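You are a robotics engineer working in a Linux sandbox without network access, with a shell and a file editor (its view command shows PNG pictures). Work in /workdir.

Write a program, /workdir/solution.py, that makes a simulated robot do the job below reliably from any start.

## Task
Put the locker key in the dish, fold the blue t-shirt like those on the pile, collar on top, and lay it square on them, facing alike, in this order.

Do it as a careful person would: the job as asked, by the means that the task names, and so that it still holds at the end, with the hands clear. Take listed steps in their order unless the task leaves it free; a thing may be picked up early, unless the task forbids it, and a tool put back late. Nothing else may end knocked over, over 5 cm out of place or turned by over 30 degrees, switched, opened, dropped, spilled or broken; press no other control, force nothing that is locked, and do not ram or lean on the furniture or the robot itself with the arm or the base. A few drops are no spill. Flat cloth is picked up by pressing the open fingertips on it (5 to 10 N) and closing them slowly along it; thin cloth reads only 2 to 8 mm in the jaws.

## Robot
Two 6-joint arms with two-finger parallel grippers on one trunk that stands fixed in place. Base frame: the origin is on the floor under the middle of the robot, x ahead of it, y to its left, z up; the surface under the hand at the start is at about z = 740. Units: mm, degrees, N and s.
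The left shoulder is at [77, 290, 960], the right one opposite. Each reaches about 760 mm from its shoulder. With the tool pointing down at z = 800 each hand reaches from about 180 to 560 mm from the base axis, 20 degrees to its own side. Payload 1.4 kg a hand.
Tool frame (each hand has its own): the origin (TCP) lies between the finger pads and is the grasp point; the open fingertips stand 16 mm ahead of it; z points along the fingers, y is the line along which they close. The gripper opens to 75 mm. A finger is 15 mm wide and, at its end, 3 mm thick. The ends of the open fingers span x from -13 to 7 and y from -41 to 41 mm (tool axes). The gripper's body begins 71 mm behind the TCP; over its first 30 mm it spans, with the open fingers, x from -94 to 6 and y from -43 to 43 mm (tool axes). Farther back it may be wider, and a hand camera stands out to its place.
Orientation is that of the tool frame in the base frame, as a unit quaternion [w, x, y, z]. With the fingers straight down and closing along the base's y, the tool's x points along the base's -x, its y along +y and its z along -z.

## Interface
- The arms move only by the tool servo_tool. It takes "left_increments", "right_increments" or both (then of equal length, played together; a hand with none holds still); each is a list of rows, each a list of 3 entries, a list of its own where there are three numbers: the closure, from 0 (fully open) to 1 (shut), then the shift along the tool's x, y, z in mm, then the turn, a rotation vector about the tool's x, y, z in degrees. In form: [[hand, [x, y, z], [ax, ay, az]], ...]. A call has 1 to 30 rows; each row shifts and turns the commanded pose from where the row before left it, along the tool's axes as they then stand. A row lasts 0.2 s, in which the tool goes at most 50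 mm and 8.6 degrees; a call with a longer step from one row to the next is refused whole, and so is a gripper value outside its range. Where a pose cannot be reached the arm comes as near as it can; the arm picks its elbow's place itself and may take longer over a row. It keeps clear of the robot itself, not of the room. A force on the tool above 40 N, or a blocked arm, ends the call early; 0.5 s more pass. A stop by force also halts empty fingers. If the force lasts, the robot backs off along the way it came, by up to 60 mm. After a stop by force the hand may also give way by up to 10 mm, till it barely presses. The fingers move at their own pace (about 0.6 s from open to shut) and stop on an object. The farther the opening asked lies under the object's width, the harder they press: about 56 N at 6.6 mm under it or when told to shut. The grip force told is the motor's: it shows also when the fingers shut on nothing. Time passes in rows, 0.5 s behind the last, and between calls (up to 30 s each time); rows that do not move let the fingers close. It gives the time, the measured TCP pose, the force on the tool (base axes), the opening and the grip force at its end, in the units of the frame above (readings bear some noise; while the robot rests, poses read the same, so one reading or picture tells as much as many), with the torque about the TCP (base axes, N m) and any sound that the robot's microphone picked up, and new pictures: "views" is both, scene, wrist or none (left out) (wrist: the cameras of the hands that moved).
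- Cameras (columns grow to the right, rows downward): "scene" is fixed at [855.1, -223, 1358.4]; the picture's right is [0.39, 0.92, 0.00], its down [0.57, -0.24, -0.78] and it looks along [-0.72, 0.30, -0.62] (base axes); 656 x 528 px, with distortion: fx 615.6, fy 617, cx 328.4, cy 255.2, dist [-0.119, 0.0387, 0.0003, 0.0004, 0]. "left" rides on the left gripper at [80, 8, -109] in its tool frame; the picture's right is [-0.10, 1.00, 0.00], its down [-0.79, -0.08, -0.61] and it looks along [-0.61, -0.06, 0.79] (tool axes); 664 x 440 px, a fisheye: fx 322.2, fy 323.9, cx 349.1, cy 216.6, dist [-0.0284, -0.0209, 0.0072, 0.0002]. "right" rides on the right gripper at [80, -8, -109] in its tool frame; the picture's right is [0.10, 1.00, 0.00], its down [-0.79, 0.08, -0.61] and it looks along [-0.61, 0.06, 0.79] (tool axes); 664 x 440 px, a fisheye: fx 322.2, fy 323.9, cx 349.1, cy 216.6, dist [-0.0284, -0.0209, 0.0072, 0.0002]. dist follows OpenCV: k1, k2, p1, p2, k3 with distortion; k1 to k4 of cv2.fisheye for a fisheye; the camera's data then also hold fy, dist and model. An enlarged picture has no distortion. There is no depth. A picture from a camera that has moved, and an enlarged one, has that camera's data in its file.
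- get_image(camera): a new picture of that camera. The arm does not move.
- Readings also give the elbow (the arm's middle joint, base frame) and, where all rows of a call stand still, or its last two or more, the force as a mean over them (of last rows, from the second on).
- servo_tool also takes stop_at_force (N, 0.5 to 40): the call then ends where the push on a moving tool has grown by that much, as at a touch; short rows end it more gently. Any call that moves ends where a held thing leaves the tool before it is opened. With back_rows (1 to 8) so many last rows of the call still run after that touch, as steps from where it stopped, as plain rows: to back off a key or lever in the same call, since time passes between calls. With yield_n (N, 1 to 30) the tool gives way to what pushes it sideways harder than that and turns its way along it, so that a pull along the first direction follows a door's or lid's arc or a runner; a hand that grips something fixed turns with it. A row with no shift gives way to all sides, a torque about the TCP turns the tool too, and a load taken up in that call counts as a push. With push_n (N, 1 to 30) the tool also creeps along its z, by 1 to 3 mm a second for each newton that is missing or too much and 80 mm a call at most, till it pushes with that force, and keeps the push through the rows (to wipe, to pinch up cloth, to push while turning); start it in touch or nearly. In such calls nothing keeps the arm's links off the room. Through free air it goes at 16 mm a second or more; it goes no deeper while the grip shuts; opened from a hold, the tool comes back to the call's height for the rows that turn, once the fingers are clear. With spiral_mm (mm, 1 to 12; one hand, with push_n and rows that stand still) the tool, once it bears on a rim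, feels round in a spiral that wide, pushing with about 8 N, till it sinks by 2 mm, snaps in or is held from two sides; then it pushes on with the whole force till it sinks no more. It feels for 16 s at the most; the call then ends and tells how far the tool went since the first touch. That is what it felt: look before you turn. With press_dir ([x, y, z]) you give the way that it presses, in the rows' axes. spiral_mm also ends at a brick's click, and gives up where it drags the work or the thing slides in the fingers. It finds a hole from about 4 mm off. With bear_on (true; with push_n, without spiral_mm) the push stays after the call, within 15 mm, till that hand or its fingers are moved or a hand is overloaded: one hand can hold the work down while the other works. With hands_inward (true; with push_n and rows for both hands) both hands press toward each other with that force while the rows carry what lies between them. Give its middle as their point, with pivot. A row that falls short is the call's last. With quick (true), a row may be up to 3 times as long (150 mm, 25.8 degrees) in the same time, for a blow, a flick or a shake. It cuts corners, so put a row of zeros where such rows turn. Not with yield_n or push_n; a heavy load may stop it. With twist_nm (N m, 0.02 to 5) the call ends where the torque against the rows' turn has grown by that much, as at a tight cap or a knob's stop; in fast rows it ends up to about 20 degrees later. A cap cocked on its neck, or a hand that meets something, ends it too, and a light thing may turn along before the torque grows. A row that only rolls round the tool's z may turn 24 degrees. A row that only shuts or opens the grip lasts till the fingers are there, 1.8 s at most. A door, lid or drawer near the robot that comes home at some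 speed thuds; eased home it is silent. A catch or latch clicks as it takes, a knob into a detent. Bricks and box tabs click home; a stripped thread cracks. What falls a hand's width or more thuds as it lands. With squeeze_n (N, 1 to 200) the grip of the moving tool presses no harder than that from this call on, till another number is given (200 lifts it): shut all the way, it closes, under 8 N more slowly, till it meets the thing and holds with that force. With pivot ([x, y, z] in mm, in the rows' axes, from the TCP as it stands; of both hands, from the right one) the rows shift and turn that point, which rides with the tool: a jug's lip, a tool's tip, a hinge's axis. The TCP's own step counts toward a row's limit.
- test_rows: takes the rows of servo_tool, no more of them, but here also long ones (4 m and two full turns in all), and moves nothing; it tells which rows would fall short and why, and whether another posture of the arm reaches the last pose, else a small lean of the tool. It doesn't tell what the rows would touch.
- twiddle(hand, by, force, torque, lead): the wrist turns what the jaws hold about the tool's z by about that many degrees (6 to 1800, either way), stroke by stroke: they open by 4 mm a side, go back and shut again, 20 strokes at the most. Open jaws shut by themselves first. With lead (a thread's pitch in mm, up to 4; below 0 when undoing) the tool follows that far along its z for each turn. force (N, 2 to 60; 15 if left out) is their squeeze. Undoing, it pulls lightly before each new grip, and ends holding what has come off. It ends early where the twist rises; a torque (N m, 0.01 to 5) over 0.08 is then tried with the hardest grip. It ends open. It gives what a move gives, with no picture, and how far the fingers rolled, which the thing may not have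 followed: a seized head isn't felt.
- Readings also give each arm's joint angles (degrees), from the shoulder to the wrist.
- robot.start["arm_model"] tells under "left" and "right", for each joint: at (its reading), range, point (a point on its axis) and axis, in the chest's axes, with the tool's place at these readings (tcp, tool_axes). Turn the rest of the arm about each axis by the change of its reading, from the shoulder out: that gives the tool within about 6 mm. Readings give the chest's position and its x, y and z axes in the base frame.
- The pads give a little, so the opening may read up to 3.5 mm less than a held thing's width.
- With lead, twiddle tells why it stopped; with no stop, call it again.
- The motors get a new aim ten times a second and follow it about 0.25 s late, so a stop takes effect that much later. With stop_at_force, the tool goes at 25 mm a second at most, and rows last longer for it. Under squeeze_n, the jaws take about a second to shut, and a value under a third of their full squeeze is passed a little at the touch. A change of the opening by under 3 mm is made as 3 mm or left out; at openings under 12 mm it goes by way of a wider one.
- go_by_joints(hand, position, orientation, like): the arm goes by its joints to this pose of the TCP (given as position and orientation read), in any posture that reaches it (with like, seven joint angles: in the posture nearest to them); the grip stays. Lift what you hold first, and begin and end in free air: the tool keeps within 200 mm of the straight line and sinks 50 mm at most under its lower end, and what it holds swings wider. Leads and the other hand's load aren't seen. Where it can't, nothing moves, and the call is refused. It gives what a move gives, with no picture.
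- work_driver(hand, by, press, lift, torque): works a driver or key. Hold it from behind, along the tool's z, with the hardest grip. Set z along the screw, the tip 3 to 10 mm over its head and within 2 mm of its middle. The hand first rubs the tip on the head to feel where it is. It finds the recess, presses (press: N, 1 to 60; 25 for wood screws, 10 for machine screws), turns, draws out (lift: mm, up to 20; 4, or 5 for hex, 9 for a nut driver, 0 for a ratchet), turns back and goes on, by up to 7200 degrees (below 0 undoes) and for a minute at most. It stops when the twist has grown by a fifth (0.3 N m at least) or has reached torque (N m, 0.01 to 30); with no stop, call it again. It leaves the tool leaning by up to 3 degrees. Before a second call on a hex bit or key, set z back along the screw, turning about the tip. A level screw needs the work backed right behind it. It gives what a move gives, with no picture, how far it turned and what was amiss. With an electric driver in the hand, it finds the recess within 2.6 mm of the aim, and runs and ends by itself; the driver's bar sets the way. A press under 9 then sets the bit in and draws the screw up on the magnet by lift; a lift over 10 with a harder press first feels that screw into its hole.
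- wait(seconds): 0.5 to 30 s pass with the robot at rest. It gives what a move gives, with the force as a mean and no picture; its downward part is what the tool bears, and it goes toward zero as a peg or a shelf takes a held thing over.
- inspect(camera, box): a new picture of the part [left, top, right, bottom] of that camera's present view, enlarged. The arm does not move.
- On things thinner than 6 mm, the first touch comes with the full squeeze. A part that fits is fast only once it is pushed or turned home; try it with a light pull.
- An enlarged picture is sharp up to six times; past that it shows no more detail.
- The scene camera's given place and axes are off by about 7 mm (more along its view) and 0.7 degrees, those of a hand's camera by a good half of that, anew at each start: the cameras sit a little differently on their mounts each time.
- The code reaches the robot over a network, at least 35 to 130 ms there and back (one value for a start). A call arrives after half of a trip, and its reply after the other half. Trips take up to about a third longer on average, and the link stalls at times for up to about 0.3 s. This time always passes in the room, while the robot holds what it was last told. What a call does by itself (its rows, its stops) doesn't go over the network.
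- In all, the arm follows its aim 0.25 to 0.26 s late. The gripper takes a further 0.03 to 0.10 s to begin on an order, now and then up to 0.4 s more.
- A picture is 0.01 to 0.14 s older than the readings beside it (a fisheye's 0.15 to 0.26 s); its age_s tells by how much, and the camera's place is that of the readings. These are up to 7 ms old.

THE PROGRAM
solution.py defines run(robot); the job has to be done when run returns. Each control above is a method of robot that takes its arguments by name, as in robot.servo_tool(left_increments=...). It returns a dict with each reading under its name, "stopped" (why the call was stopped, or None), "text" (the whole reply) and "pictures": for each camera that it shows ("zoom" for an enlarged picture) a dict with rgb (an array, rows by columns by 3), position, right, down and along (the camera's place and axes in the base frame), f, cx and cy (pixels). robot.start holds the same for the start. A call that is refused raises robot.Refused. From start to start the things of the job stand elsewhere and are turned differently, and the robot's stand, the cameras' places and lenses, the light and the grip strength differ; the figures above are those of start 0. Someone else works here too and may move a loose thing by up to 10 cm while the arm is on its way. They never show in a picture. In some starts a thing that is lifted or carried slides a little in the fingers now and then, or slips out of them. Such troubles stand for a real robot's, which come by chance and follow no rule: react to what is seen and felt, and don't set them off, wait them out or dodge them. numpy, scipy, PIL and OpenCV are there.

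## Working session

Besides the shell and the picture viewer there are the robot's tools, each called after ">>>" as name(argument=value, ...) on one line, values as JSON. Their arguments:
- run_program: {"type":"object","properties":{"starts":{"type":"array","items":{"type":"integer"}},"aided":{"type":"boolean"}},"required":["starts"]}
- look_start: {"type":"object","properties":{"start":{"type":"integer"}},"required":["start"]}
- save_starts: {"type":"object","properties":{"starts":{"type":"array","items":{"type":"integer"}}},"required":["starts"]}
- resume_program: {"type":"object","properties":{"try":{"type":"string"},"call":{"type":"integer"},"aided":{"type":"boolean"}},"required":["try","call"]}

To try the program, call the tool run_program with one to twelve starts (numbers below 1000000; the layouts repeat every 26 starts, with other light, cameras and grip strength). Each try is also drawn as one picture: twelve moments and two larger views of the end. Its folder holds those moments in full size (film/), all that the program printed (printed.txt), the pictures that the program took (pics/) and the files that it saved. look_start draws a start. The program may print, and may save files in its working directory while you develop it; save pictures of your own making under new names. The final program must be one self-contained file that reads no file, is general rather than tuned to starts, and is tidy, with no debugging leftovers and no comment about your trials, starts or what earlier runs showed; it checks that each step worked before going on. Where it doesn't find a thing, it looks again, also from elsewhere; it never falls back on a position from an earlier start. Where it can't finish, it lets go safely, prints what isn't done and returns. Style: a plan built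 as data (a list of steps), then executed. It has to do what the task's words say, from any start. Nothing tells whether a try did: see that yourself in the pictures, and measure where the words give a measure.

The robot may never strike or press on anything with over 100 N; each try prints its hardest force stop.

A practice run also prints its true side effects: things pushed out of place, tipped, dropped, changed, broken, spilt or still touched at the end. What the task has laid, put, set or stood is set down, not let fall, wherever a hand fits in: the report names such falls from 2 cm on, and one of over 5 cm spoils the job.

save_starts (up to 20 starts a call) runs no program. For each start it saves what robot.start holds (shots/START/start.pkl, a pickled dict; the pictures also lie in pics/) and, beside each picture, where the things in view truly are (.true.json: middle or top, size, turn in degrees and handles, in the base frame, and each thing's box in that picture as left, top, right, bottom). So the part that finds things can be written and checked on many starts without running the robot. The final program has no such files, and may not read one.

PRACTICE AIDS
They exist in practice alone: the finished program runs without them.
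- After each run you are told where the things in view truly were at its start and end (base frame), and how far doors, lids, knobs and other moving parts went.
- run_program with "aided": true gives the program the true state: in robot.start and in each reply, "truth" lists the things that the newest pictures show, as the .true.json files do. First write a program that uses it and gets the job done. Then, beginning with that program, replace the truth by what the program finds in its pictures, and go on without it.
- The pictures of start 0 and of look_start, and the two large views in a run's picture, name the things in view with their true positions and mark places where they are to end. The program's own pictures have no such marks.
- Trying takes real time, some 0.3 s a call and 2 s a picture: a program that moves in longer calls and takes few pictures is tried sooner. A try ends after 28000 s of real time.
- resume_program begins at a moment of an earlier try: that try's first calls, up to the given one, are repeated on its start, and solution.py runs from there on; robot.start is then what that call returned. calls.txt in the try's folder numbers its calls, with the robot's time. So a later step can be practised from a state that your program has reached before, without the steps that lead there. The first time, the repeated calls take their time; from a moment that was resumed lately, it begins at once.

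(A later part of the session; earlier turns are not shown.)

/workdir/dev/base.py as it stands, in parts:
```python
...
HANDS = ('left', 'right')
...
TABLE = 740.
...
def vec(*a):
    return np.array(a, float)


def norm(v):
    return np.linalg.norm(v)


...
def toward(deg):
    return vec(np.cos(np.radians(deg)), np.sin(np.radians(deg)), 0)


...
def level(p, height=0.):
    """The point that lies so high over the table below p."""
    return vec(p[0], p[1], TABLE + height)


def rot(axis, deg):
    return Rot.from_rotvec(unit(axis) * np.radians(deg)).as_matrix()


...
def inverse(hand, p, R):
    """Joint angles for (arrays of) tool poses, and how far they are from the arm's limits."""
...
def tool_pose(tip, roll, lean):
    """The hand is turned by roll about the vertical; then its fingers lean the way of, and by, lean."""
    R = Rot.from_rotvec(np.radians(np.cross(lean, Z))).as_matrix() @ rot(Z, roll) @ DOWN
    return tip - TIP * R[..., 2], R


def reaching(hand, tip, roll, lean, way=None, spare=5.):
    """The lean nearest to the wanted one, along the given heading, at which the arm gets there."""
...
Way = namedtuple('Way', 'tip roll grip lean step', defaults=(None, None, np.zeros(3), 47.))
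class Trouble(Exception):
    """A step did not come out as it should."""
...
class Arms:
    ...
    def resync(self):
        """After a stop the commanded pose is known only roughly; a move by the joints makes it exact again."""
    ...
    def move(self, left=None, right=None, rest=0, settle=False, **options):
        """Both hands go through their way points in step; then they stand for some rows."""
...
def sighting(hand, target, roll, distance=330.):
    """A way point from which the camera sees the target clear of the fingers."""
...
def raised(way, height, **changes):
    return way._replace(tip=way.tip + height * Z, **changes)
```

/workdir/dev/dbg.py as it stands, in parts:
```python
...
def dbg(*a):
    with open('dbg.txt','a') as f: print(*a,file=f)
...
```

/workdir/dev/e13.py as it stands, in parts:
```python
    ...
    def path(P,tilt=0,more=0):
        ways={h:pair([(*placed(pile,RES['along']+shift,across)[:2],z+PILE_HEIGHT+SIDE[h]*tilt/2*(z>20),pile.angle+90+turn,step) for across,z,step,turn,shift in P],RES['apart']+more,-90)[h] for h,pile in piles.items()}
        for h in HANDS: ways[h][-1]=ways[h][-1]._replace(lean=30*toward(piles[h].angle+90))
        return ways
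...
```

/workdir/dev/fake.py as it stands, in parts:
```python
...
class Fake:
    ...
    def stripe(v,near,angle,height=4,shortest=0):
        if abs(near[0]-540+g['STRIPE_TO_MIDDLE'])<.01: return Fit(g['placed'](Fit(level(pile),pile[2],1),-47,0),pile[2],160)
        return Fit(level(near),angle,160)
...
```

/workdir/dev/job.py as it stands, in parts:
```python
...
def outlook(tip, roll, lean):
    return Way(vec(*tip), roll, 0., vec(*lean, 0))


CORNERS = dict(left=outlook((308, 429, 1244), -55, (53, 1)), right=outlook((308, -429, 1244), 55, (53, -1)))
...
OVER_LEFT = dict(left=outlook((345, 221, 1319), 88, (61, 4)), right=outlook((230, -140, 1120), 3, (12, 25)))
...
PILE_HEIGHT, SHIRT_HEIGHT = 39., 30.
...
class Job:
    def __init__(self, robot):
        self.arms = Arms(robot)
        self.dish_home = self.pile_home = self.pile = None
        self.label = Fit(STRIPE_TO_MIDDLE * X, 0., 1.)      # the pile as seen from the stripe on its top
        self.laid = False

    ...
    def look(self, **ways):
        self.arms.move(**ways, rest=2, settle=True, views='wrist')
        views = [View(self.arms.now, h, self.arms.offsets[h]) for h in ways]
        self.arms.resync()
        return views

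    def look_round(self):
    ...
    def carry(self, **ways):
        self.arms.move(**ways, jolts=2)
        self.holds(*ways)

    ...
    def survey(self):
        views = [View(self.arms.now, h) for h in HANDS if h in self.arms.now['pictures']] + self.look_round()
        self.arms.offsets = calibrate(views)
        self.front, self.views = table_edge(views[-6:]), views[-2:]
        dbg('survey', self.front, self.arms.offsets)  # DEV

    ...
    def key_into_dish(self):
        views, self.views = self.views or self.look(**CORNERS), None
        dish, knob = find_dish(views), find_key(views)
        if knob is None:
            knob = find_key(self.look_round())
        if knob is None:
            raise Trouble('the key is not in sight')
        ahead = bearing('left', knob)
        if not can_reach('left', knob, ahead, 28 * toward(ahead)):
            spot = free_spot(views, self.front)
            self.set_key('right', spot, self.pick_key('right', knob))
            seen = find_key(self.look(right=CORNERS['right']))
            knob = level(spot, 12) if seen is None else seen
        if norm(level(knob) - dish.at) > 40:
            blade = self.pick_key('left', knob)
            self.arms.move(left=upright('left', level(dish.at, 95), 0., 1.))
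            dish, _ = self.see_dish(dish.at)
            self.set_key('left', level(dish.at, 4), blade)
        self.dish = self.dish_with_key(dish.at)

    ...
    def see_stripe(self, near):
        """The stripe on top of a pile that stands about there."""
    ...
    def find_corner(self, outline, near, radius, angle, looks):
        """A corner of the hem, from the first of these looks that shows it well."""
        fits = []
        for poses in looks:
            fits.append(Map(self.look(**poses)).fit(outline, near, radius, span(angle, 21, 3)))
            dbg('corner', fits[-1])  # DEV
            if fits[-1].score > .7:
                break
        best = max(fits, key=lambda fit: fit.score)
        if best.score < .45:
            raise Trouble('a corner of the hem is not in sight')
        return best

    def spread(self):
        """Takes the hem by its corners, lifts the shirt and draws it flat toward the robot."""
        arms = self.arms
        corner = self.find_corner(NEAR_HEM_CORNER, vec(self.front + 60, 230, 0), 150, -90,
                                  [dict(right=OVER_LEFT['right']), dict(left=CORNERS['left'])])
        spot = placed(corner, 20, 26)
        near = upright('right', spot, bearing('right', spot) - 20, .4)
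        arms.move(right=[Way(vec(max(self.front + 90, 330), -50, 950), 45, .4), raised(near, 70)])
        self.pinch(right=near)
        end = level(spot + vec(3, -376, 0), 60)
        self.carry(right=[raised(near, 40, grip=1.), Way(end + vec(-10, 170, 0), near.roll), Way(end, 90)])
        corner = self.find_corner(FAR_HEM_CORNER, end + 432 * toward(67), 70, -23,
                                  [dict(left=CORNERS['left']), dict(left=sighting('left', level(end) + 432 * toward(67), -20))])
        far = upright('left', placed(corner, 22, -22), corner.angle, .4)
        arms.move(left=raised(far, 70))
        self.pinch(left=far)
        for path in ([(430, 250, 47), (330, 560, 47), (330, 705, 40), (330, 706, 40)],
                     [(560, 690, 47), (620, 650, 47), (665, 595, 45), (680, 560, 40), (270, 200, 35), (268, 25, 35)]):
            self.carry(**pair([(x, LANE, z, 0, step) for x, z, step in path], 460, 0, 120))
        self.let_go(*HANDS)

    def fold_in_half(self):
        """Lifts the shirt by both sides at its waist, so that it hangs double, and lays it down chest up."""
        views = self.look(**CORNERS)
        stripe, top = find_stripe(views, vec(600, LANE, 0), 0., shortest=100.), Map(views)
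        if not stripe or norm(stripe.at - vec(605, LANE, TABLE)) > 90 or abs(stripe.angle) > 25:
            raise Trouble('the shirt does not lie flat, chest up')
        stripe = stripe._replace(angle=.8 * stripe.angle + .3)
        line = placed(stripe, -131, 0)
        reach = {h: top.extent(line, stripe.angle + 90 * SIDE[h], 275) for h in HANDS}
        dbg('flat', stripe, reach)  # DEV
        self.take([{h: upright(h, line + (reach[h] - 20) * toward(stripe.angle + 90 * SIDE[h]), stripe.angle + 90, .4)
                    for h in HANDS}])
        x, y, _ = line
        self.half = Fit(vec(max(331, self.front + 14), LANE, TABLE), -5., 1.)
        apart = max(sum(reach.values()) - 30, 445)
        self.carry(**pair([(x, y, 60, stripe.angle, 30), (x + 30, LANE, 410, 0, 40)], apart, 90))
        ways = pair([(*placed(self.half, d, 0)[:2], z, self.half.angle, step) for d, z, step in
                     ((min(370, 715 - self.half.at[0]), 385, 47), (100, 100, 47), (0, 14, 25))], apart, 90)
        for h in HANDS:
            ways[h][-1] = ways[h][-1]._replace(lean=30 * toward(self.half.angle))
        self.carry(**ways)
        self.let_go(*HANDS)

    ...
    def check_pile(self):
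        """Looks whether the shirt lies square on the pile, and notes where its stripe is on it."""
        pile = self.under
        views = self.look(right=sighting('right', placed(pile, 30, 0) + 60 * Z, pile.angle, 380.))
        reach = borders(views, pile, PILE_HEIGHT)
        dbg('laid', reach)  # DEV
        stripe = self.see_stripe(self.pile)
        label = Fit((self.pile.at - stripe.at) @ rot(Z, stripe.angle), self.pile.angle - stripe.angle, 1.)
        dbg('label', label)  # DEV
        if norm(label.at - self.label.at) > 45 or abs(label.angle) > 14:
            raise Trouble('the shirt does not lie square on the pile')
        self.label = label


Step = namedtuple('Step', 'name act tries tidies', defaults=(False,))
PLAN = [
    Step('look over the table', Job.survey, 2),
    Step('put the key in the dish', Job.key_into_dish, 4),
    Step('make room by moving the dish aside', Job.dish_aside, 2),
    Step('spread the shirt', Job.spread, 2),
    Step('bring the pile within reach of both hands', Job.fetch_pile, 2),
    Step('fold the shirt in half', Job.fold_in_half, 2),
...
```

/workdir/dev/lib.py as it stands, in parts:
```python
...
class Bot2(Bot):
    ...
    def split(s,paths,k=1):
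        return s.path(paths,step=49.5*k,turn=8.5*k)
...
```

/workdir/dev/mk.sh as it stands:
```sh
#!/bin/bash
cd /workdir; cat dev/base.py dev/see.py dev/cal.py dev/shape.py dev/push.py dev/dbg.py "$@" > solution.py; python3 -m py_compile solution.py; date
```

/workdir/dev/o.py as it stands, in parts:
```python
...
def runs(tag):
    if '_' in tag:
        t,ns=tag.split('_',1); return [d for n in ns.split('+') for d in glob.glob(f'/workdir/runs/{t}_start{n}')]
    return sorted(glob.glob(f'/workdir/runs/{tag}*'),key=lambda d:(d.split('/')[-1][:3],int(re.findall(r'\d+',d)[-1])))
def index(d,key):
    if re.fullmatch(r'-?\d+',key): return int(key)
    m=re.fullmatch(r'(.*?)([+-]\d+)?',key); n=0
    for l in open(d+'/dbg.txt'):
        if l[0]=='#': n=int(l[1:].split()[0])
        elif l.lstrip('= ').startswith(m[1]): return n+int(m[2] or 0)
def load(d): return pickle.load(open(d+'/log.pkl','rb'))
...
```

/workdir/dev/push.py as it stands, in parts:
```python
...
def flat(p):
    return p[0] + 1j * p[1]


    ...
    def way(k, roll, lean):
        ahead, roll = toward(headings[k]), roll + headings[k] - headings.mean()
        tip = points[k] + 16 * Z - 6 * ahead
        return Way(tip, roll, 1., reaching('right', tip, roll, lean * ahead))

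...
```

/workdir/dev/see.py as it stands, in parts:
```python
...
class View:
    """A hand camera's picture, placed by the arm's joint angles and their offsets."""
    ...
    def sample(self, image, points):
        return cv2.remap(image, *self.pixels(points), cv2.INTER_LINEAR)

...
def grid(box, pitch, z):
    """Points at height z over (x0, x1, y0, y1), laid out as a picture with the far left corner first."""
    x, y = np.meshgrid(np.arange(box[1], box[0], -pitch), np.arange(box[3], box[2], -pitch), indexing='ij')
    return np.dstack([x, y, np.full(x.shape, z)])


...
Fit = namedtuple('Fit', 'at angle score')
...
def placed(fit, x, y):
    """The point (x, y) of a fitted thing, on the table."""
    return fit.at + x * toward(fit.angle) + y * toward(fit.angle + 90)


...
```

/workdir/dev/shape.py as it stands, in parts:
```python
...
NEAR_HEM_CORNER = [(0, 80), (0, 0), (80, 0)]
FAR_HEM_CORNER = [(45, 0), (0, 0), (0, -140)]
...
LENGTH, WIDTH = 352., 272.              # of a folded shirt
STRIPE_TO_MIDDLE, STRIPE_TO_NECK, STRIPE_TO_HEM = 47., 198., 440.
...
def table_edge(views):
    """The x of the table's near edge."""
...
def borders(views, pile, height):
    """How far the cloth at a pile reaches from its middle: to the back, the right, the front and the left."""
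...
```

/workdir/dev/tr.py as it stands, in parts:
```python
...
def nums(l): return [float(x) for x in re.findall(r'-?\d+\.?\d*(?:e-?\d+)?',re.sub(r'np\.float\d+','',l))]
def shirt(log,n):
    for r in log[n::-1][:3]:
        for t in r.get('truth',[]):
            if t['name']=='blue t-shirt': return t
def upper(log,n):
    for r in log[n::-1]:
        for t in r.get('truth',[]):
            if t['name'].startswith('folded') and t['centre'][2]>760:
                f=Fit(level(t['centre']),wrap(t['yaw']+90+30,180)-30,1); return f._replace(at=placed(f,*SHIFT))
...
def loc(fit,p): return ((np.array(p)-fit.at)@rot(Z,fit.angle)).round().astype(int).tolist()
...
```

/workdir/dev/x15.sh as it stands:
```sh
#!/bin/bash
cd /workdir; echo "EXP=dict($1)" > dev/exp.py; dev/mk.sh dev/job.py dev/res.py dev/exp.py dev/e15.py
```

```bash
cd /workdir; cat > dev/vis.py <<'E'
import sys; sys.path.insert(0,'/workdir/dev')
from o import *
log=load(runs('035')[0]); r0=log[0]
def fakeview(h,w):
    lean=reaching(h,w.tip,w.roll,w.lean); p,R=tool_pose(w.tip,w.roll,lean); q,room=inverse(h,p,R)
    c=dict(r0['pictures'][h]); p0=np.array(r0[h+'_position']); R0=Rot.from_quat(np.roll(r0[h+'_orientation'],-1)).as_matrix()
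    T=R@R0.T; c['position']=p+T@(np.array(c['position'])-p0)
    for k in ('right','down','along'): c[k]=T@np.array(c[k])
    return View({'pictures':{h:c},h+'_joint angles':np.insert(q,2,0),h+'_finger_gap':75},h),room,lean,q
def seen(h,w,box):
    v,room,lean,q=fakeview(h,w); P=grid(box,10.,TABLE); return v.sample(v.free,P)>0,room,lean,q
if __name__=='__main__':
  for roll,lean in ((3,(12,25)),(30,(12,25)),(45,(10,25)),(60,(8,25)),(75,(8,25)),(45,(5,22)),(60,(0,22))):
    for tip in ((230,-140,1120),(260,-100,1100),(280,-60,1080)):
        m,room,l,q=seen('right',Way(vec(*tip),roll,0.,vec(*lean,0)),(160,320,80,420))
        print(roll,lean,tip,m.mean().round(2),round(room),l.round(),q.round())
E
python3 dev/vis.py
```

```text
3 (12, 25) (230, -140, 1120) 0.53 6 [18. 30.  0.] [ 24. -21.  92.  79.  70.  26.]
3 (12, 25) (260, -100, 1100) 0.74 6 [12. 25.  0.] [31. -7. 84. 79. 75. 31.]
3 (12, 25) (280, -60, 1080) 0.6 12 [12. 25.  0.] [36. -1. 84. 73. 77. 36.]
30 (12, 25) (230, -140, 1120) 0.94 6 [18. 30.  0.] [ 30. -20.  89.  79.  73.   4.]
30 (12, 25) (260, -100, 1100) 0.98 5 [12. 25.  0.] [36. -6. 81. 80. 77.  8.]
30 (12, 25) (280, -60, 1080) 0.92 12 [12. 25.  0.] [40.  0. 81. 73. 79. 12.]
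45 (10, 25) (230, -140, 1120) 0.99 6 [17. 32.  0.] [ 32. -21.  90.  79.  73.  -8.]
45 (10, 25) (260, -100, 1100) 1.0 6 [11. 26.  0.] [37. -6. 82. 79. 76. -5.]
45 (10, 25) (280, -60, 1080) 0.99 10 [10. 25.  0.] [41.  2. 78. 75. 78. -1.]
60 (8, 25) (230, -140, 1120) 1.0 7 [17. 33.  0.] [ 34. -22.  91.  78.  73. -21.]
60 (8, 25) (260, -100, 1100) 1.0 7 [11. 28.  0.] [ 39.  -7.  83.  78.  76. -18.]
60 (8, 25) (280, -60, 1080) 0.99 8 [ 8. 25.  0.] [ 43.   3.  76.  77.  77. -15.]
75 (8, 25) (230, -140, 1120) 1.0 5 [15. 32.  0.] [ 38. -21.  89.  80.  75. -33.]
75 (8, 25) (260, -100, 1100) 0.96 7 [11. 28.  0.] [ 41.  -9.  84.  78.  77. -31.]
75 (8, 25) (280, -60, 1080) 0.91 8 [ 8. 25.  0.] [ 45.   2.  78.  77.  78. -28.]
45 (5, 22) (230, -140, 1120) 0.99 6 [17. 33.  0.] [ 31. -21.  90.  79.  71.  -9.]
45 (5, 22) (260, -100, 1100) 1.0 6 [11. 28.  0.] [36. -6. 82. 79. 74. -5.]
45 (5, 22) (280, -60, 1080) 1.0 7 [ 8. 25.  0.] [40.  4. 76. 78. 76. -2.]
60 (0, 22) (230, -140, 1120) 1.0 6 [15. 36.  0.] [ 31. -22.  91.  79.  68. -23.]
60 (0, 22) (260, -100, 1100) 1.0 6 [ 8. 30.  0.] [ 36.  -7.  83.  79.  71. -20.]
60 (0, 22) (280, -60, 1080) 1.0 5 [ 4. 26.  0.] [ 40.   5.  74.  80.  73. -17.]
```

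```bash
cd /workdir; python3 - <<'E'
def sub(f,a,b,n=1):
    s=open(f).read(); assert s.count(a)>=1,(f,a); open(f,'w').write(s.replace(a,b) if n==0 else s.replace(a,b,n))
J='dev/job.py'
sub(J,'''        if best.score < .45:
            raise Trouble('a corner''','''        if best.score < .52:
            raise Trouble('a corner''')
sub(J,'''    def spread(self):
        """Takes the hem by its corners, lifts the shirt and draws it flat toward the robot."""
        arms = self.arms
        corner = self.find_corner(NEAR_HEM_CORNER, vec(self.front + 60, 230, 0), 150, -90,
                                  [dict(right=OVER_LEFT['right']), dict(left=CORNERS['left'])])
''','''    def take_hem(self):
        """The right hand takes the near corner of the hem."""
        arms, along_edge = self.arms, outlook((max(self.front + 85, 260), -100, 1100), 40, (11, 26))
        corner = self.find_corner(NEAR_HEM_CORNER, vec(self.front + 50, 230, 0), 150, -87,
                                  [dict(right=along_edge), dict(right=OVER_LEFT['right']), dict(left=CORNERS['left'])])
''')
sub(J,'''        end = level(spot + vec(3, -376, 0), 60)
        self.carry(right=[raised(near, 40, grip=1.), Way(end + vec(-10, 170, 0), near.roll), Way(end, 90)])
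        corner = self.find_corner(FAR_HEM_CORNER, end + 432 * toward(67), 70, -23,
                                  [dict(left=CORNERS['left']), dict(left=sighting('left', level(end) + 432 * toward(67), -20))])
''','''
    def spread(self):
        """Draws the hem out until the left hand can take its other corner, lifts the shirt and lays it flat."""
        arms, near = self.arms, self.arms.way['right']
        end = level(near.tip + vec(3, -376, 0), 60)
        self.carry(right=[raised(near, 40), Way(end + vec(-10, 170, 0), near.roll), Way(end, 90)])
        expected = level(end) + 445 * toward(69)
        corner = self.find_corner(FAR_HEM_CORNER, expected, 90, -35, [dict(left=way) for way in (
            CORNERS['left'], sighting('left', expected, -20, 400.), OVER_LEFT['left'])])
''')
sub(J,"    Step('spread the shirt', Job.spread, 2),\n","    Step('take the shirt by its hem', Job.take_hem, 3),\n    Step('spread the shirt', Job.spread, 1),\n")
sub(J,'''        pile = self.under
        views = self.look(right=sighting('right', placed(pile, 30, 0) + 60 * Z, pile.angle, 380.))
        reach = borders(views, pile, PILE_HEIGHT)
''','''        pile = self.under
        views = self.look(right=sighting('right', placed(pile, -20, 0) + 60 * Z, pile.angle, 440.))
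        reach = borders(views, pile, PILE_HEIGHT)
''')
E
cat > dev/vis2.py <<'E'
from vis import *
for front in (158,230,280,338):
    print(seen('right',Way(vec(max(front+85,260),-100,1100),40,0.,vec(11,26,0)),(front+25,front+150,20,350))[0].mean().round(2), end=' ')
for d,roll,back in ((440,-62,-20),(440,-152,0),(470,-62,-60),(440,28,0),(400,28,0),(440,-62,-90)):
    pile=Fit(vec(502,-350,740),-62.,1); w=sighting('right',placed(pile,back,0)+60*Z,roll,d)
    v,room,l,q=fakeview('right',w); P=np.array([[placed(pile,x,y)+30*Z for y in np.linspace(190,-190,9)] for x in np.linspace(230,-230,9)])
    print(d,roll,back,w.tip.round(),l.round(),room.round()); print((v.sample(v.free,P)>0).sum(1),(v.sample(v.free,P)>0).sum(0))
E
cd dev; python3 vis2.py
```

```text
0.96 0.95 0.92 0.83 440 -62 -20 [ 367. -315. 1083.] [23. -1.  0.] 8.0
[6 7 9 9 9 9 8 0 0] [7 7 7 7 7 6 5 5 6]
440 -152 0 [ 470. -340. 1109.] [ 8. -1.  0.] -27.0
[7 6 7 7 7 7 6 6 7] [0 2 9 9 9 9 9 8 5]
470 -62 -60 [ 307. -288. 1096.] [28.  1.  0.] 8.0
[6 6 7 9 9 9 9 4 0] [8 8 8 7 7 7 4 4 6]
440 28 0 [ 367. -340. 1079.] [24. -3.  0.] 9.0
[6 6 6 6 7 7 7 6 7] [7 8 9 9 9 9 5 2 0]
400 28 0 [ 407. -341. 1054.] [20. -2.  0.] 10.0
[6 6 6 6 6 7 6 5 7] [7 7 9 9 9 9 4 1 0]
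440 -62 -90 [ 329. -272. 1082.] [24.  2.  0.] 8.0
[6 6 6 9 9 9 9 9 0] [7 8 8 8 8 8 5 5 6]
```

```bash
cd /workdir; cat > dev/bo.py <<'E'
import sys; sys.path.insert(0,'/workdir/dev')
from tr import *
for d in runs(sys.argv[1]):
    log=load(d); S=[]
    for l in open(d+'/dbg.txt'):
        if l[0]=='#': n=int(l[1:].split()[0])
        if l.startswith('mark'): m=nums(l); f=upper(log,n)
        if l.startswith('sight'): S.append(nums(l))
        if l.startswith('laid '): n1=n
        if l.startswith('label'): n2=n; break
    else: continue
    off=log[-1]['offsets']; ang=np.mean([m[3]]+[s[3] for s in S])
    far=Fit(vec(m[0],m[1],740)+47*toward(m[3]),m[3],1)
    while not log[n2].get('pictures'): n2-=1
    t=shirt(log,n2); c=np.array([loc(f,p)[:2] for p in t['corners']])
    print(d.split('start')[1],borders([View(log[n2],'right',off['right'])],far,39.).round(),'true',-c[:,0].min(),-c[:,1].min(),loc(f,t['neck'])[0],c[:,1].max(),'| bare',borders([View(log[index(d,'mark')],'right',off['right'])],far,39.).round())
E
python3 dev/bo.py 035
```

```text
956 [131. 158. 179. 147.] true 176 149 165 134 | bare [315. 142. 160. 241.]
985 [164. 157. 186. 152.] true 177 152 167 133 | bare [319. 144. 156. 229.]
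994 [163. 150. 189. 145.] true 178 153 168 128 | bare [323. 146. 162. 225.]
1022 [170. 152. 183. 152.] true 177 142 172 138 | bare [306. 143. 158. 255.]
1084 [165. 160. 230. 149.] true 186 154 168 124 | bare [296. 145. 164. 274.]
1092 [163. 152. 181. 151.] true 181 146 160 133 | bare [312. 142. 158. 244.]
1121 [163. 161. 186. 142.] true 179 148 170 132 | bare [301. 144. 157. 255.]
1151 [165. 148. 182. 148.] true 177 141 164 132 | bare [312. 142. 159. 248.]
1179 [166. 169. 195. 151.] true 192 155 166 127 | bare [317. 141. 162. 258.]
1207 [179. 155. 171. 153.] true 210 147 156 135 | bare [304. 147. 156. 260.]
1235 [135. 159. 176. 134.] true 172 148 174 139 | bare [306. 143. 162. 267.]
```

```bash
cd /workdir; python3 - <<'E'
def sub(f,a,b,n=1):
    s=open(f).read(); assert s.count(a)>=1,(f,a); open(f,'w').write(s.replace(a,b) if n==0 else s.replace(a,b,n))
J='dev/job.py'
s=open(J).read(); a=s.index("        pile = self.under\n        views = self.look(right=sighting('right', placed(pile, -20"); b=s.index("\n\nStep = namedtuple")
s=s[:a]+'''        stripe = self.see_stripe(self.pile)
        beyond = borders(self.last_views(), self.pile, PILE_HEIGHT) - vec(LENGTH, WIDTH, LENGTH, WIDTH) / 2
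        dbg('laid', beyond)  # DEV
        label = Fit((self.pile.at - stripe.at) @ rot(Z, stripe.angle), self.pile.angle - stripe.angle, 1.)
        dbg('label', label)  # DEV
        if norm(label.at - STRIPE_TO_MIDDLE * X) > 45 or abs(label.angle) > 14:
            raise Trouble('the shirt does not lie square on the pile')
        self.label = label
        if beyond.max() > 45:
            raise Trouble('a part of the shirt sticks out')
'''+s[b:]
open(J,'w').write(s)
sub(J,'''        self.arms.move(**ways, rest=2, settle=True, views='wrist')
        views = [View(self.arms.now, h, self.arms.offsets[h]) for h in ways]
        self.arms.resync()
        return views
''','''        self.arms.move(**ways, rest=2, settle=True, views='wrist')
        self.seen = [View(self.arms.now, h, self.arms.offsets[h]) for h in ways]
        self.arms.resync()
        return self.seen
''')
sub(J,"self.last_views()","self.seen")
sub(J,"        self.front, self.views = table_edge(views[-6:]), views[-2:]\n","        self.front = table_edge(views[-6:])\n")
sub(J,"        views, self.views = self.views or self.look(**CORNERS), None\n","        views = self.seen if self.arms.now['pictures'].keys() >= set(HANDS) else self.look(**CORNERS)\n")
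E
grep -n "pictures" dev/*.py | grep -v "^dev/\(job_\|e\|t\|lib\)" | head -20; python3 - <<'E'
import sys; sys.path.insert(0,'/workdir/dev')
from o import *
log=load(runs('035')[0]); print([ (r.get('pictures','none') if not r.get('pictures') else list(r['pictures'])) for r in log[:8]])
E
```

```text
dev/ba.py:15:    st=np.array([r['pictures'][h]['rgb'].mean(2) for r in log]); fing[h]=cv2.dilate((np.percentile(st,90,axis=0)<70).astype('u1'),np.ones((15,15)))
dev/ba.py:18:    c=r['pictures'][h]
dev/ba2.py:9:n=len(V); R0=np.array([v['R'] for v in V]); T0=np.array([v['tcp'] for v in V]); C0=np.array([log[v['i']]['pictures'][v['h']]['position'] for v in V])
dev/bo.py:14:    while not log[n2].get('pictures'): n2-=1
dev/c.py:5:    return [View(r,h) for r in log[:8] if 'pictures' in r for h in HANDS if h in r['pictures']][:8]
dev/cal.py:37:    """The joint offsets of both arms with which the pictures agree about the things on the table."""
dev/cal.py:40:        raise Trouble('the pictures have too little in common')
dev/dbg.py:10:    out=f"#{len(s.log)-1} t={r['t']} ({time.time()-T0[0]:.0f}s) {''.join(k[0] for k in r.get('pictures',{}))}"; T0[0]=time.time()
dev/job.py:115:        views = [View(self.arms.now, h) for h in HANDS if h in self.arms.now['pictures']] + self.look_round()
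dev/job.py:170:        views = self.seen if self.arms.now['pictures'].keys() >= set(HANDS) else self.look(**CORNERS)
dev/m.py:5:    log=load(d); c=log[0]['pictures']['scene']
dev/mkres.py:20:       cmd={h:[r['cmd'][h][0].round(2).tolist(),r['cmd'][h][1].round(5).tolist()] for h in HANDS},true=[*f.at.round(1).tolist(),float(f.angle)],cam=loc(f,log[0]['pictures']['scene']['position']))
dev/mkres2.py:17:       cmd={h:[r['cmd'][h][0].round(2).tolist(),r['cmd'][h][1].round(5).tolist()] for h in HANDS},true=[*f.at.round(1).tolist(),float(f.angle)],cam=loc(f,log[0]['pictures']['scene']['position']))
dev/mont.py:9:            im=d['pictures'][c]['rgb']
dev/mos.py:12:        c=r['pictures'][h];u,v,ok=project(c,np.dstack([XX,YY,np.full_like(XX,z)]));u[~ok]=-9
dev/mos.py:23:            im=ortho(r['pictures'][h],745,1.5,box); g=im.mean(2); im=np.clip(im*(235/np.percentile(g,85))*1.15,0,255).astype('u1')
dev/o.py:38:            try: r=log[index(d,s[0])]; c=r['pictures'][cam]
dev/ortho0.py:27:    d=pickle.load(open(f'shots/{s}/start.pkl','rb'));ims.append(ortho(d['pictures'][c]))
dev/rg2.py:21:    while not log[n].get('pictures'): n-=1
dev/see.py:3:# ---------------------------------------------------------------- pictures
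[['scene', 'right', 'left'], ['right', 'left'], ['right', 'left'], ['right', 'left'], ['left'], {}, {}, {}]
```

```bash
cd /workdir; python3 - <<'E'
def sub(f,a,b,n=1):
    s=open(f).read(); assert s.count(a)>=1,(f,a); open(f,'w').write(s.replace(a,b) if n==0 else s.replace(a,b,n))
J='dev/job.py'
sub(J,"        views = self.seen if self.arms.now['pictures'].keys() >= set(HANDS) else self.look(**CORNERS)\n","        views = self.look(**CORNERS)\n")
sub(J,"for h in HANDS if h in self.arms.now['pictures']]","for h in HANDS if h in self.arms.now.get('pictures', ())]")
sub(J,"        self.dish_home = self.pile_home = self.pile = None\n","        self.front = self.seen = self.dish = self.dish_home = self.pile = self.pile_home = None\n")
E
dev/mk.sh dev/job.py; python3 -m pyflakes solution.py 2>/dev/null | head; sed -n 1,60p dev/fake.py
```

```text
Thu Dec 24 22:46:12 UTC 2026
import sys,os,pickle,tempfile,numpy as np
from scipy.spatial.transform import Rotation as Rot
src=open('/workdir/solution.py').read()
class Fake:
    class Refused(Exception): pass
    def __init__(s,n,g):
        s.start=pickle.load(open(f'/workdir/shots/{n%26}/start.pkl','rb')); s.s=dict(s.start); s.n=0; s.gap=30; s.g=g
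    def go_by_joints(s,**k): return dict(s.s)
    def test_rows(s,**k): return dict(text='')
    def servo_tool(s,**k):
        r=dict(s.s)
        for h in('left','right'):
            rows=k.get(h+'_increments')
            if not rows: continue
            assert len(rows)<=30
            p=np.array(r[h+'_position']); R=Rot.from_quat(np.roll(r[h+'_orientation'],-1))
            for g,d,a in rows:
                assert 0<=g<=1 and np.linalg.norm(d)<=50 and np.linalg.norm(a)<=8.6,(g,d,a)
                p=p+R.apply(d); R=R*Rot.from_rotvec(np.radians(a))
            r[h+'_position']=p.tolist(); r[h+'_orientation']=np.roll(R.as_quat(),1).tolist(); r[h+'_finger_gap']=max(s.gap,75*(1-g)); n=len(rows)
            r[h+'_joint angles']=np.insert(s.g['inverse'](h,p,R.as_matrix())[0],2,0).tolist()
        r['t']=round(r['t']+.2*n+.6,1); r['stopped']=None; r['text']=f'rows {n}'; s.n+=1
        s.s=r; return dict(r)
def dry(n,xe,pile,steps,show):
    d=tempfile.mkdtemp()+f'/start{n}'; os.makedirs(d); os.chdir(d); g={}
    exec(src,g); vec,Fit=g['vec'],g['Fit']; f=Fake(n,g); level=g['level']
    g['Map'].fit=lambda s,o,near,r,angles,band=9:Fit(level(near) if r<200 else vec(450,350,740),float(np.mean(angles)),1.)
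    g['Map'].__init__=lambda *a,**k:None
    def stripe(v,near,angle,height=4,shortest=0):
        if abs(near[0]-540+g['STRIPE_TO_MIDDLE'])<.01: return Fit(g['placed'](Fit(level(pile),pile[2],1),-47,0),pile[2],160)
        return Fit(level(near),angle,160)
    K=[vec(xe+70,-300,752),vec(xe+50,-100,752)]
    g.update(borders=lambda *a,**k:np.zeros(4),calibrate=lambda v:{h:np.zeros(6) for h in ('left','right')},table_edge=lambda v:xe,find_stripe=stripe,
       find_key=lambda v:K.pop(0),free_spot=lambda v,x:vec(xe+50,-100,740),knob_pixel=lambda v:1,blade_heading=lambda v,k:70.)
    g['View'].ground=lambda s,p,z:[level(s.tip,14)]
    init=g['View'].__init__
    def vi(s,r,h,*a): init(s,r,h,*a); s.tip=np.array(r[h+'_position'])
    g['View'].__init__=vi
    g['Map'].extent=lambda s,st,a,limit,width=16:{275:237,180:135,100:62}[limit]
    def dwk(s,near): f.gap=3; return s.see_dish(near)[0]
    g['Job'].dish_with_key=dwk
    g['run'](f); print('==',n,xe,pile,f.s['t'],f.n); seen=0
    for l in open('dbg.txt'):
        if l[0]=='#':
            if show and show in step: print(l.split('(')[0],l.split('|')[1].split(' e[')[0],l.split('|')[2].split(' e[')[0],l.split('[')[-1].strip())
        elif l[0]=='=': step=l.strip(); seen=0
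        elif l[:4] in('push','drag') and l[4]==' ' or l[0] in 'UT' and seen<4: print(step,l.strip()[:200]); seen+=1
if __name__=='__main__':
    for i,a in enumerate(sys.argv[2:]): dry(*eval(a),None,sys.argv[1] if i==0 else '')
```

```bash
cd /workdir; timeout 500 python3 dev/fake.py none "0,290,(560,-440,5)" "1,160,(430,-500,-20)" "2,338,(600,-480,20)" 2>&1 | cut -c1-150 | tail -40
```

```text
Done.
== 0 290 (560, -440, 5) 357.0 132
== fetch_pile drag [-126.   90.  119.]
== fetch_pile drag [111. -90. 119.]
== fetch_pile drag [-126.  150.   86.]
== pile_back push [-176. -101.    0.   77.] 3.171674154011252 69.92358494111193 [  9.4 -17.7   0. ]
== pile_back push [-128.  136. -110.   45.] 1.9861456802583077 60.87012402781694 [-4.3 -4.7  0. ]
== pile_back push [-176.  -50.    0.   35.] 3.307053095538223 -135.73761795913504 [20.  -0.5  0. ]
Done.
== 1 160 (430, -500, -20) 325.4 117
== fetch_pile drag [-126.  105.  166.]
== fetch_pile drag [  0. 105.  45.]
== pile_back push [-176. -101.  -20.   35.] 3.62486553770894 86.2464298580997 [  3.4 -19.7   0. ]
== pile_back push [-17. 136. -90. 130.] 0.04480861078468884 52.675560976343434 [11.2 -9.6  0. ]
Done.
== 2 338 (600, -480, 20) 360.2 134
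== fetch_pile drag [-126.  120.  230.]
== fetch_pile drag [111. -90.  62.]
== fetch_pile drag [-126.   90.   62.]
== pile_back push [-176.  -50.    0.  130.] 3.3820157182844115 76.60153881870599 [ 10.3 -17.2   0. ]
== pile_back push [-128.  136. -110.   45.] -0.06518373233397483 56.70680794136412 [ 5.5 -3.6  0. ]
== pile_back push [-176. -101.  -20.   35.] 3.7375972422392048 -150.02860992735597 [18.4 -7.9  0. ]
```

>>> run_program(starts=[1248,1250,1252,1254,1256,1258,1260,1262,1263,1266,1268,1270], aided=true)

```text
start 1248: the program ran to its end; ended at 403 s after 149 calls; force stops 0; side effects: none; picture: runs/036_start1248/film.png
truly, at the start (base frame, mm): locker key middle [303.0, -184.0, 748.0], turned 86.0 degrees; dish top [340.0, 257.0, 744.0], turned -86.0 degrees; blue t-shirt middle [467.0, -84.0, 755.0], its own corners (two of the hem, then the upper outer ends) [[648.0, 204.0, 742.0], [287.0, 176.0, 742.0], [372.0, -88.0, 741.0], [561.0, -69.0, 741.0]], the middle of its top edge [453.0, -171.0, 772.0], 39% lying open; dish middle [340.0, 257.0, 752.0], turned -86.0 degrees
truly, at the end (base frame, mm): locker key middle [338.0, 245.0, 752.0], turned 137.0 degrees; dish top [343.0, 252.0, 744.0], turned -87.0 degrees; blue t-shirt middle [489.0, -561.0, 791.0], its own corners (two of the hem, then the upper outer ends) [[601.0, -580.0, 781.0], [602.0, -667.0, 784.0], [536.0, -550.0, 792.0], [566.0, -604.0, 787.0]], the middle of its top edge [667.0, -565.0, 781.0], 30% lying open
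Done.

start 1250: the program ran to its end; ended at 373 s after 137 calls; force stops 0; side effects: none; picture: runs/036_start1250/film.png
truly, at the start (base frame, mm): locker key middle [317.0, -45.0, 748.0], turned 85.0 degrees; dish top [401.0, 455.0, 744.0], turned -107.0 degrees; blue t-shirt middle [467.0, 66.0, 755.0], its own corners (two of the hem, then the upper outer ends) [[648.0, 354.0, 742.0], [287.0, 326.0, 742.0], [372.0, 62.0, 741.0], [561.0, 81.0, 741.0]], the middle of its top edge [453.0, -21.0, 772.0], 39% lying open; dish middle [401.0, 455.0, 752.0], turned -107.0 degrees
truly, at the end (base frame, mm): locker key middle [403.0, 472.0, 752.0], turned 169.0 degrees; dish top [402.0, 467.0, 744.0], turned -108.0 degrees; blue t-shirt middle [474.0, -389.0, 791.0], its own corners (two of the hem, then the upper outer ends) [[579.0, -326.0, 781.0], [631.0, -438.0, 783.0], [523.0, -395.0, 784.0], [529.0, -395.0, 780.0]], the middle of its top edge [656.0, -351.0, 781.0], 31% lying open
Done.

start 1252: the program ran to its end; ended at 161 s after 66 calls; force stops 0; side effects: none; picture: runs/036_start1252/film.png
truly, at the start (base frame, mm): locker key middle [389.0, -299.0, 748.0], turned 89.0 degrees; dish top [459.0, 266.0, 744.0], turned -112.0 degrees; blue t-shirt middle [517.0, -84.0, 755.0], its own corners (two of the hem, then the upper outer ends) [[698.0, 204.0, 742.0], [337.0, 176.0, 742.0], [422.0, -88.0, 741.0], [611.0, -69.0, 741.0]], the middle of its top edge [503.0, -171.0, 772.0], 39% lying open; dish middle [459.0, 266.0, 752.0], turned -112.0 degrees
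truly, at the end (base frame, mm): locker key middle [457.0, 277.0, 752.0], turned 143.0 degrees; dish top [462.0, 275.0, 744.0], turned -111.0 degrees; blue t-shirt middle [359.0, 149.0, 757.0], its own corners (two of the hem, then the upper outer ends) [[505.0, 120.0, 754.0], [278.0, 127.0, 791.0], [286.0, -23.0, 609.0], [394.0, 182.0, 741.0]], the middle of its top edge [291.0, 121.0, 741.0], 15% lying open
Could not spread the shirt: the left hand has no cloth.
Could not put the dish back: the dish is not in sight.
Not done: spread the shirt; bring the pile within reach of both hands; fold the shirt in half; fold its sides under and lay it on the pile; smooth its collar; make sure that it lies square.

start 1254: the program ran to its end; ended at 373 s after 131 calls; force stops 0; side effects: none; picture: runs/036_start1254/film.png
truly, at the start (base frame, mm): locker key middle [361.0, -160.0, 748.0], turned 70.0 degrees; dish top [474.0, 393.0, 744.0], turned -54.0 degrees; blue t-shirt middle [517.0, 16.0, 755.0], its own corners (two of the hem, then the upper outer ends) [[698.0, 304.0, 742.0], [337.0, 276.0, 742.0], [422.0, 12.0, 741.0], [611.0, 31.0, 741.0]], the middle of its top edge [503.0, -71.0, 772.0], 39% lying open; dish middle [474.0, 393.0, 752.0], turned -54.0 degrees; folded blue t-shirt middle [624.0, -412.0, 769.0], turned -84.0 degrees; folded blue t-shirt middle [640.0, -413.0, 749.0], turned -87.0 degrees
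truly, at the end (base frame, mm): locker key middle [475.0, 402.0, 752.0], turned 147.0 degrees; dish top [474.0, 399.0, 744.0], turned -54.0 degrees; blue t-shirt middle [587.0, -419.0, 791.0], its own corners (two of the hem, then the upper outer ends) [[726.0, -343.0, 781.0], [740.0, -478.0, 780.0], [625.0, -381.0, 784.0], [623.0, -435.0, 780.0]], the middle of its top edge [768.0, -402.0, 781.0], 30% lying open
Done.

start 1256: the program ran to its end; ended at 369 s after 132 calls; force stops 0; side effects: none; picture: runs/036_start1256/film.png
truly, at the start (base frame, mm): locker key middle [373.0, -114.0, 748.0], turned 94.0 degrees; dish top [476.0, 399.0, 744.0], turned -116.0 degrees; blue t-shirt middle [517.0, 16.0, 755.0], its own corners (two of the hem, then the upper outer ends) [[698.0, 304.0, 742.0], [337.0, 276.0, 742.0], [422.0, 12.0, 741.0], [611.0, 31.0, 741.0]], the middle of its top edge [503.0, -71.0, 772.0], 39% lying open; dish middle [476.0, 399.0, 752.0], turned -116.0 degrees
truly, at the end (base frame, mm): locker key middle [470.0, 407.0, 752.0], turned 162.0 degrees; dish top [474.0, 409.0, 744.0], turned -117.0 degrees; blue t-shirt middle [506.0, -409.0, 794.0], its own corners (two of the hem, then the upper outer ends) [[597.0, -397.0, 792.0], [625.0, -448.0, 781.0], [550.0, -372.0, 797.0], [558.0, -427.0, 780.0]], the middle of its top edge [691.0, -427.0, 781.0], 29% lying open; folded blue t-shirt middle [533.0, -420.0, 769.0], turned -93.0 degrees; folded blue t-shirt middle [538.0, -432.0, 749.0], turned -100.0 degrees
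Done.

start 1258: the program ran to its end; ended at 341 s after 123 calls; force stops 0; side effects: crew pile was pushed out of place; picture: runs/036_start1258/film.png
truly, at the start (base frame, mm): locker key middle [404.0, -329.0, 748.0], turned 101.0 degrees; dish top [443.0, 231.0, 744.0], turned -91.0 degrees; blue t-shirt middle [517.0, -134.0, 755.0], its own corners (two of the hem, then the upper outer ends) [[698.0, 154.0, 742.0], [337.0, 126.0, 742.0], [422.0, -138.0, 741.0], [611.0, -119.0, 741.0]], the middle of its top edge [503.0, -221.0, 772.0], 39% lying open; dish middle [443.0, 231.0, 752.0], turned -91.0 degrees
truly, at the end (base frame, mm): locker key middle [443.0, 244.0, 752.0], turned -146.0 degrees; dish top [445.0, 240.0, 744.0], turned -90.0 degrees; blue t-shirt middle [537.0, -561.0, 792.0], its own corners (two of the hem, then the upper outer ends) [[696.0, -533.0, 781.0], [674.0, -653.0, 781.0], [571.0, -543.0, 787.0], [574.0, -576.0, 780.0]], the middle of its top edge [712.0, -582.0, 781.0], 29% lying open
Done.

start 1260: the program ran to its end; ended at 435 s after 154 calls; force stops 1, the hardest at 40 N; side effects: none; picture: runs/036_start1260/film.png
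truly, at the start (base frame, mm): locker key middle [392.0, -179.0, 748.0], turned 34.0 degrees; dish top [454.0, 433.0, 744.0], turned -121.0 degrees; blue t-shirt middle [517.0, 16.0, 755.0], its own corners (two of the hem, then the upper outer ends) [[698.0, 304.0, 742.0], [337.0, 276.0, 742.0], [422.0, 12.0, 741.0], [611.0, 31.0, 741.0]], the middle of its top edge [503.0, -71.0, 772.0], 39% lying open; folded blue t-shirt middle [514.0, -426.0, 769.0], turned -82.0 degrees; folded blue t-shirt middle [530.0, -423.0, 749.0], turned -84.0 degrees; dish middle [454.0, 433.0, 752.0], turned -121.0 degrees
truly, at the end (base frame, mm): locker key middle [454.0, 449.0, 752.0], turned 156.0 degrees; dish top [453.0, 446.0, 744.0], turned -123.0 degrees; blue t-shirt middle [513.0, -415.0, 791.0], its own corners (two of the hem, then the upper outer ends) [[678.0, -364.0, 781.0], [630.0, -504.0, 781.0], [548.0, -390.0, 784.0], [553.0, -432.0, 780.0]], the middle of its top edge [690.0, -433.0, 781.0], 29% lying open
Done.

start 1262: the program ran to its end; ended at 394 s after 142 calls; force stops 0; side effects: none; picture: runs/036_start1262/film.png
truly, at the start (base frame, mm): locker key middle [284.0, -292.0, 748.0], turned 101.0 degrees; dish top [279.0, 343.0, 744.0], turned -88.0 degrees; blue t-shirt middle [417.0, -84.0, 755.0], its own corners (two of the hem, then the upper outer ends) [[598.0, 204.0, 742.0], [237.0, 176.0, 742.0], [322.0, -88.0, 741.0], [511.0, -69.0, 741.0]], the middle of its top edge [403.0, -171.0, 772.0], 39% lying open; dish middle [279.0, 343.0, 752.0], turned -88.0 degrees
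truly, at the end (base frame, mm): locker key middle [275.0, 350.0, 752.0], turned -115.0 degrees; dish top [278.0, 349.0, 744.0], turned -90.0 degrees; blue t-shirt middle [500.0, -554.0, 791.0], its own corners (two of the hem, then the upper outer ends) [[658.0, -538.0, 781.0], [632.0, -663.0, 781.0], [519.0, -542.0, 784.0], [554.0, -588.0, 780.0]], the middle of its top edge [674.0, -579.0, 781.0], 29% lying open; folded blue t-shirt middle [499.0, -549.0, 769.0], turned -96.0 degrees; folded blue t-shirt middle [502.0, -555.0, 749.0], turned -102.0 degrees
Could not make sure that it lies square: a part of the shirt sticks out.
Done.

start 1263: the program ran to its end; ended at 125 s after 62 calls; force stops 0; side effects: none; picture: runs/036_start1263/film.png
truly, at the start (base frame, mm): locker key middle [269.0, -183.0, 748.0], turned 41.0 degrees; dish top [319.0, 377.0, 744.0], turned -122.0 degrees; blue t-shirt middle [417.0, 16.0, 755.0], its own corners (two of the hem, then the upper outer ends) [[598.0, 304.0, 742.0], [237.0, 276.0, 742.0], [322.0, 12.0, 741.0], [511.0, 31.0, 741.0]], the middle of its top edge [403.0, -71.0, 772.0], 39% lying open; dish middle [319.0, 377.0, 752.0], turned -122.0 degrees
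truly, at the end (base frame, mm): locker key middle [307.0, 377.0, 752.0], turned 149.0 degrees; dish top [314.0, 380.0, 744.0], turned -123.0 degrees; blue t-shirt middle [417.0, 16.0, 755.0], its own corners (two of the hem, then the upper outer ends) [[598.0, 304.0, 742.0], [237.0, 276.0, 742.0], [322.0, 12.0, 741.0], [511.0, 31.0, 741.0]], the middle of its top edge [403.0, -71.0, 772.0], 39% lying open
Could not take the shirt by its hem: the arm stopped: out of reach.
Could not take the shirt by its hem: the arm stopped: out of reach.
Could not take the shirt by its hem: the arm stopped: out of reach.
Not done: take the shirt by its hem; spread the shirt; bring the pile within reach of both hands; fold the shirt in half; fold its sides under and lay it on the pile; smooth its collar; make sure that it lies square.

start 1266: the program ran to its end; ended at 344 s after 120 calls; force stops 0; side effects: none; picture: runs/036_start1266/film.png
truly, at the start (base frame, mm): locker key middle [302.0, -183.0, 748.0], turned 50.0 degrees; dish top [321.0, 424.0, 744.0], turned -95.0 degrees; blue t-shirt middle [467.0, 16.0, 755.0], its own corners (two of the hem, then the upper outer ends) [[648.0, 304.0, 742.0], [287.0, 276.0, 742.0], [372.0, 12.0, 741.0], [561.0, 31.0, 741.0]], the middle of its top edge [453.0, -71.0, 772.0], 39% lying open; dish middle [321.0, 424.0, 752.0], turned -95.0 degrees
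truly, at the end (base frame, mm): locker key middle [326.0, 439.0, 752.0], turned 160.0 degrees; dish top [323.0, 435.0, 744.0], turned -96.0 degrees; blue t-shirt middle [540.0, -392.0, 790.0], its own corners (two of the hem, then the upper outer ends) [[693.0, -383.0, 781.0], [691.0, -515.0, 781.0], [575.0, -362.0, 787.0], [549.0, -413.0, 780.0]], the middle of its top edge [714.0, -408.0, 790.0], 29% lying open
Done.

start 1268: the program ran to its end; ended at 371 s after 127 calls; force stops 0; side effects: crew pile was pushed out of place; picture: runs/036_start1268/film.png
truly, at the start (base frame, mm): locker key middle [343.0, -171.0, 748.0], turned 64.0 degrees; dish top [427.0, 377.0, 744.0], turned -120.0 degrees; blue t-shirt middle [517.0, 16.0, 755.0], its own corners (two of the hem, then the upper outer ends) [[698.0, 304.0, 742.0], [337.0, 276.0, 742.0], [422.0, 12.0, 741.0], [611.0, 31.0, 741.0]], the middle of its top edge [503.0, -71.0, 772.0], 39% lying open; dish middle [427.0, 377.0, 752.0], turned -120.0 degrees
truly, at the end (base frame, mm): locker key middle [429.0, 398.0, 752.0], turned 149.0 degrees; dish top [430.0, 392.0, 744.0], turned -118.0 degrees; blue t-shirt middle [477.0, -402.0, 794.0], its own corners (two of the hem, then the upper outer ends) [[576.0, -446.0, 781.0], [574.0, -494.0, 781.0], [531.0, -394.0, 800.0], [529.0, -444.0, 780.0]], the middle of its top edge [649.0, -479.0, 781.0], 29% lying open; folded blue t-shirt middle [503.0, -417.0, 769.0], turned -111.0 degrees; folded blue t-shirt middle [509.0, -419.0, 749.0], turned -117.0 degrees
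Could not put the pile back: the arm stopped: out of reach.
Could not put the pile back: the arm stopped: stopped in row 23 (right hand): the arm was blocked (arm near the robot's body); the commanded pose is now the measured one.
Not done: put the pile back.

start 1270: the program ran to its end; ended at 392 s after 140 calls; force stops 1, the hardest at 40 N; side effects: none; picture: runs/036_start1270/film.png
truly, at the start (base frame, mm): locker key middle [291.0, -192.0, 748.0], turned 66.0 degrees; dish top [380.0, 447.0, 744.0], turned -77.0 degrees; blue t-shirt middle [467.0, 16.0, 755.0], its own corners (two of the hem, then the upper outer ends) [[648.0, 304.0, 742.0], [287.0, 276.0, 742.0], [372.0, 12.0, 741.0], [561.0, 31.0, 741.0]], the middle of its top edge [453.0, -71.0, 772.0], 39% lying open; dish middle [380.0, 447.0, 752.0], turned -77.0 degrees
truly, at the end (base frame, mm): locker key middle [375.0, 456.0, 752.0], turned 160.0 degrees; dish top [380.0, 457.0, 744.0], turned -78.0 degrees; blue t-shirt middle [477.0, -397.0, 793.0], its own corners (two of the hem, then the upper outer ends) [[636.0, -407.0, 781.0], [614.0, -527.0, 781.0], [510.0, -366.0, 804.0], [518.0, -427.0, 787.0]], the middle of its top edge [635.0, -432.0, 787.0], 27% lying open
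Done.
```

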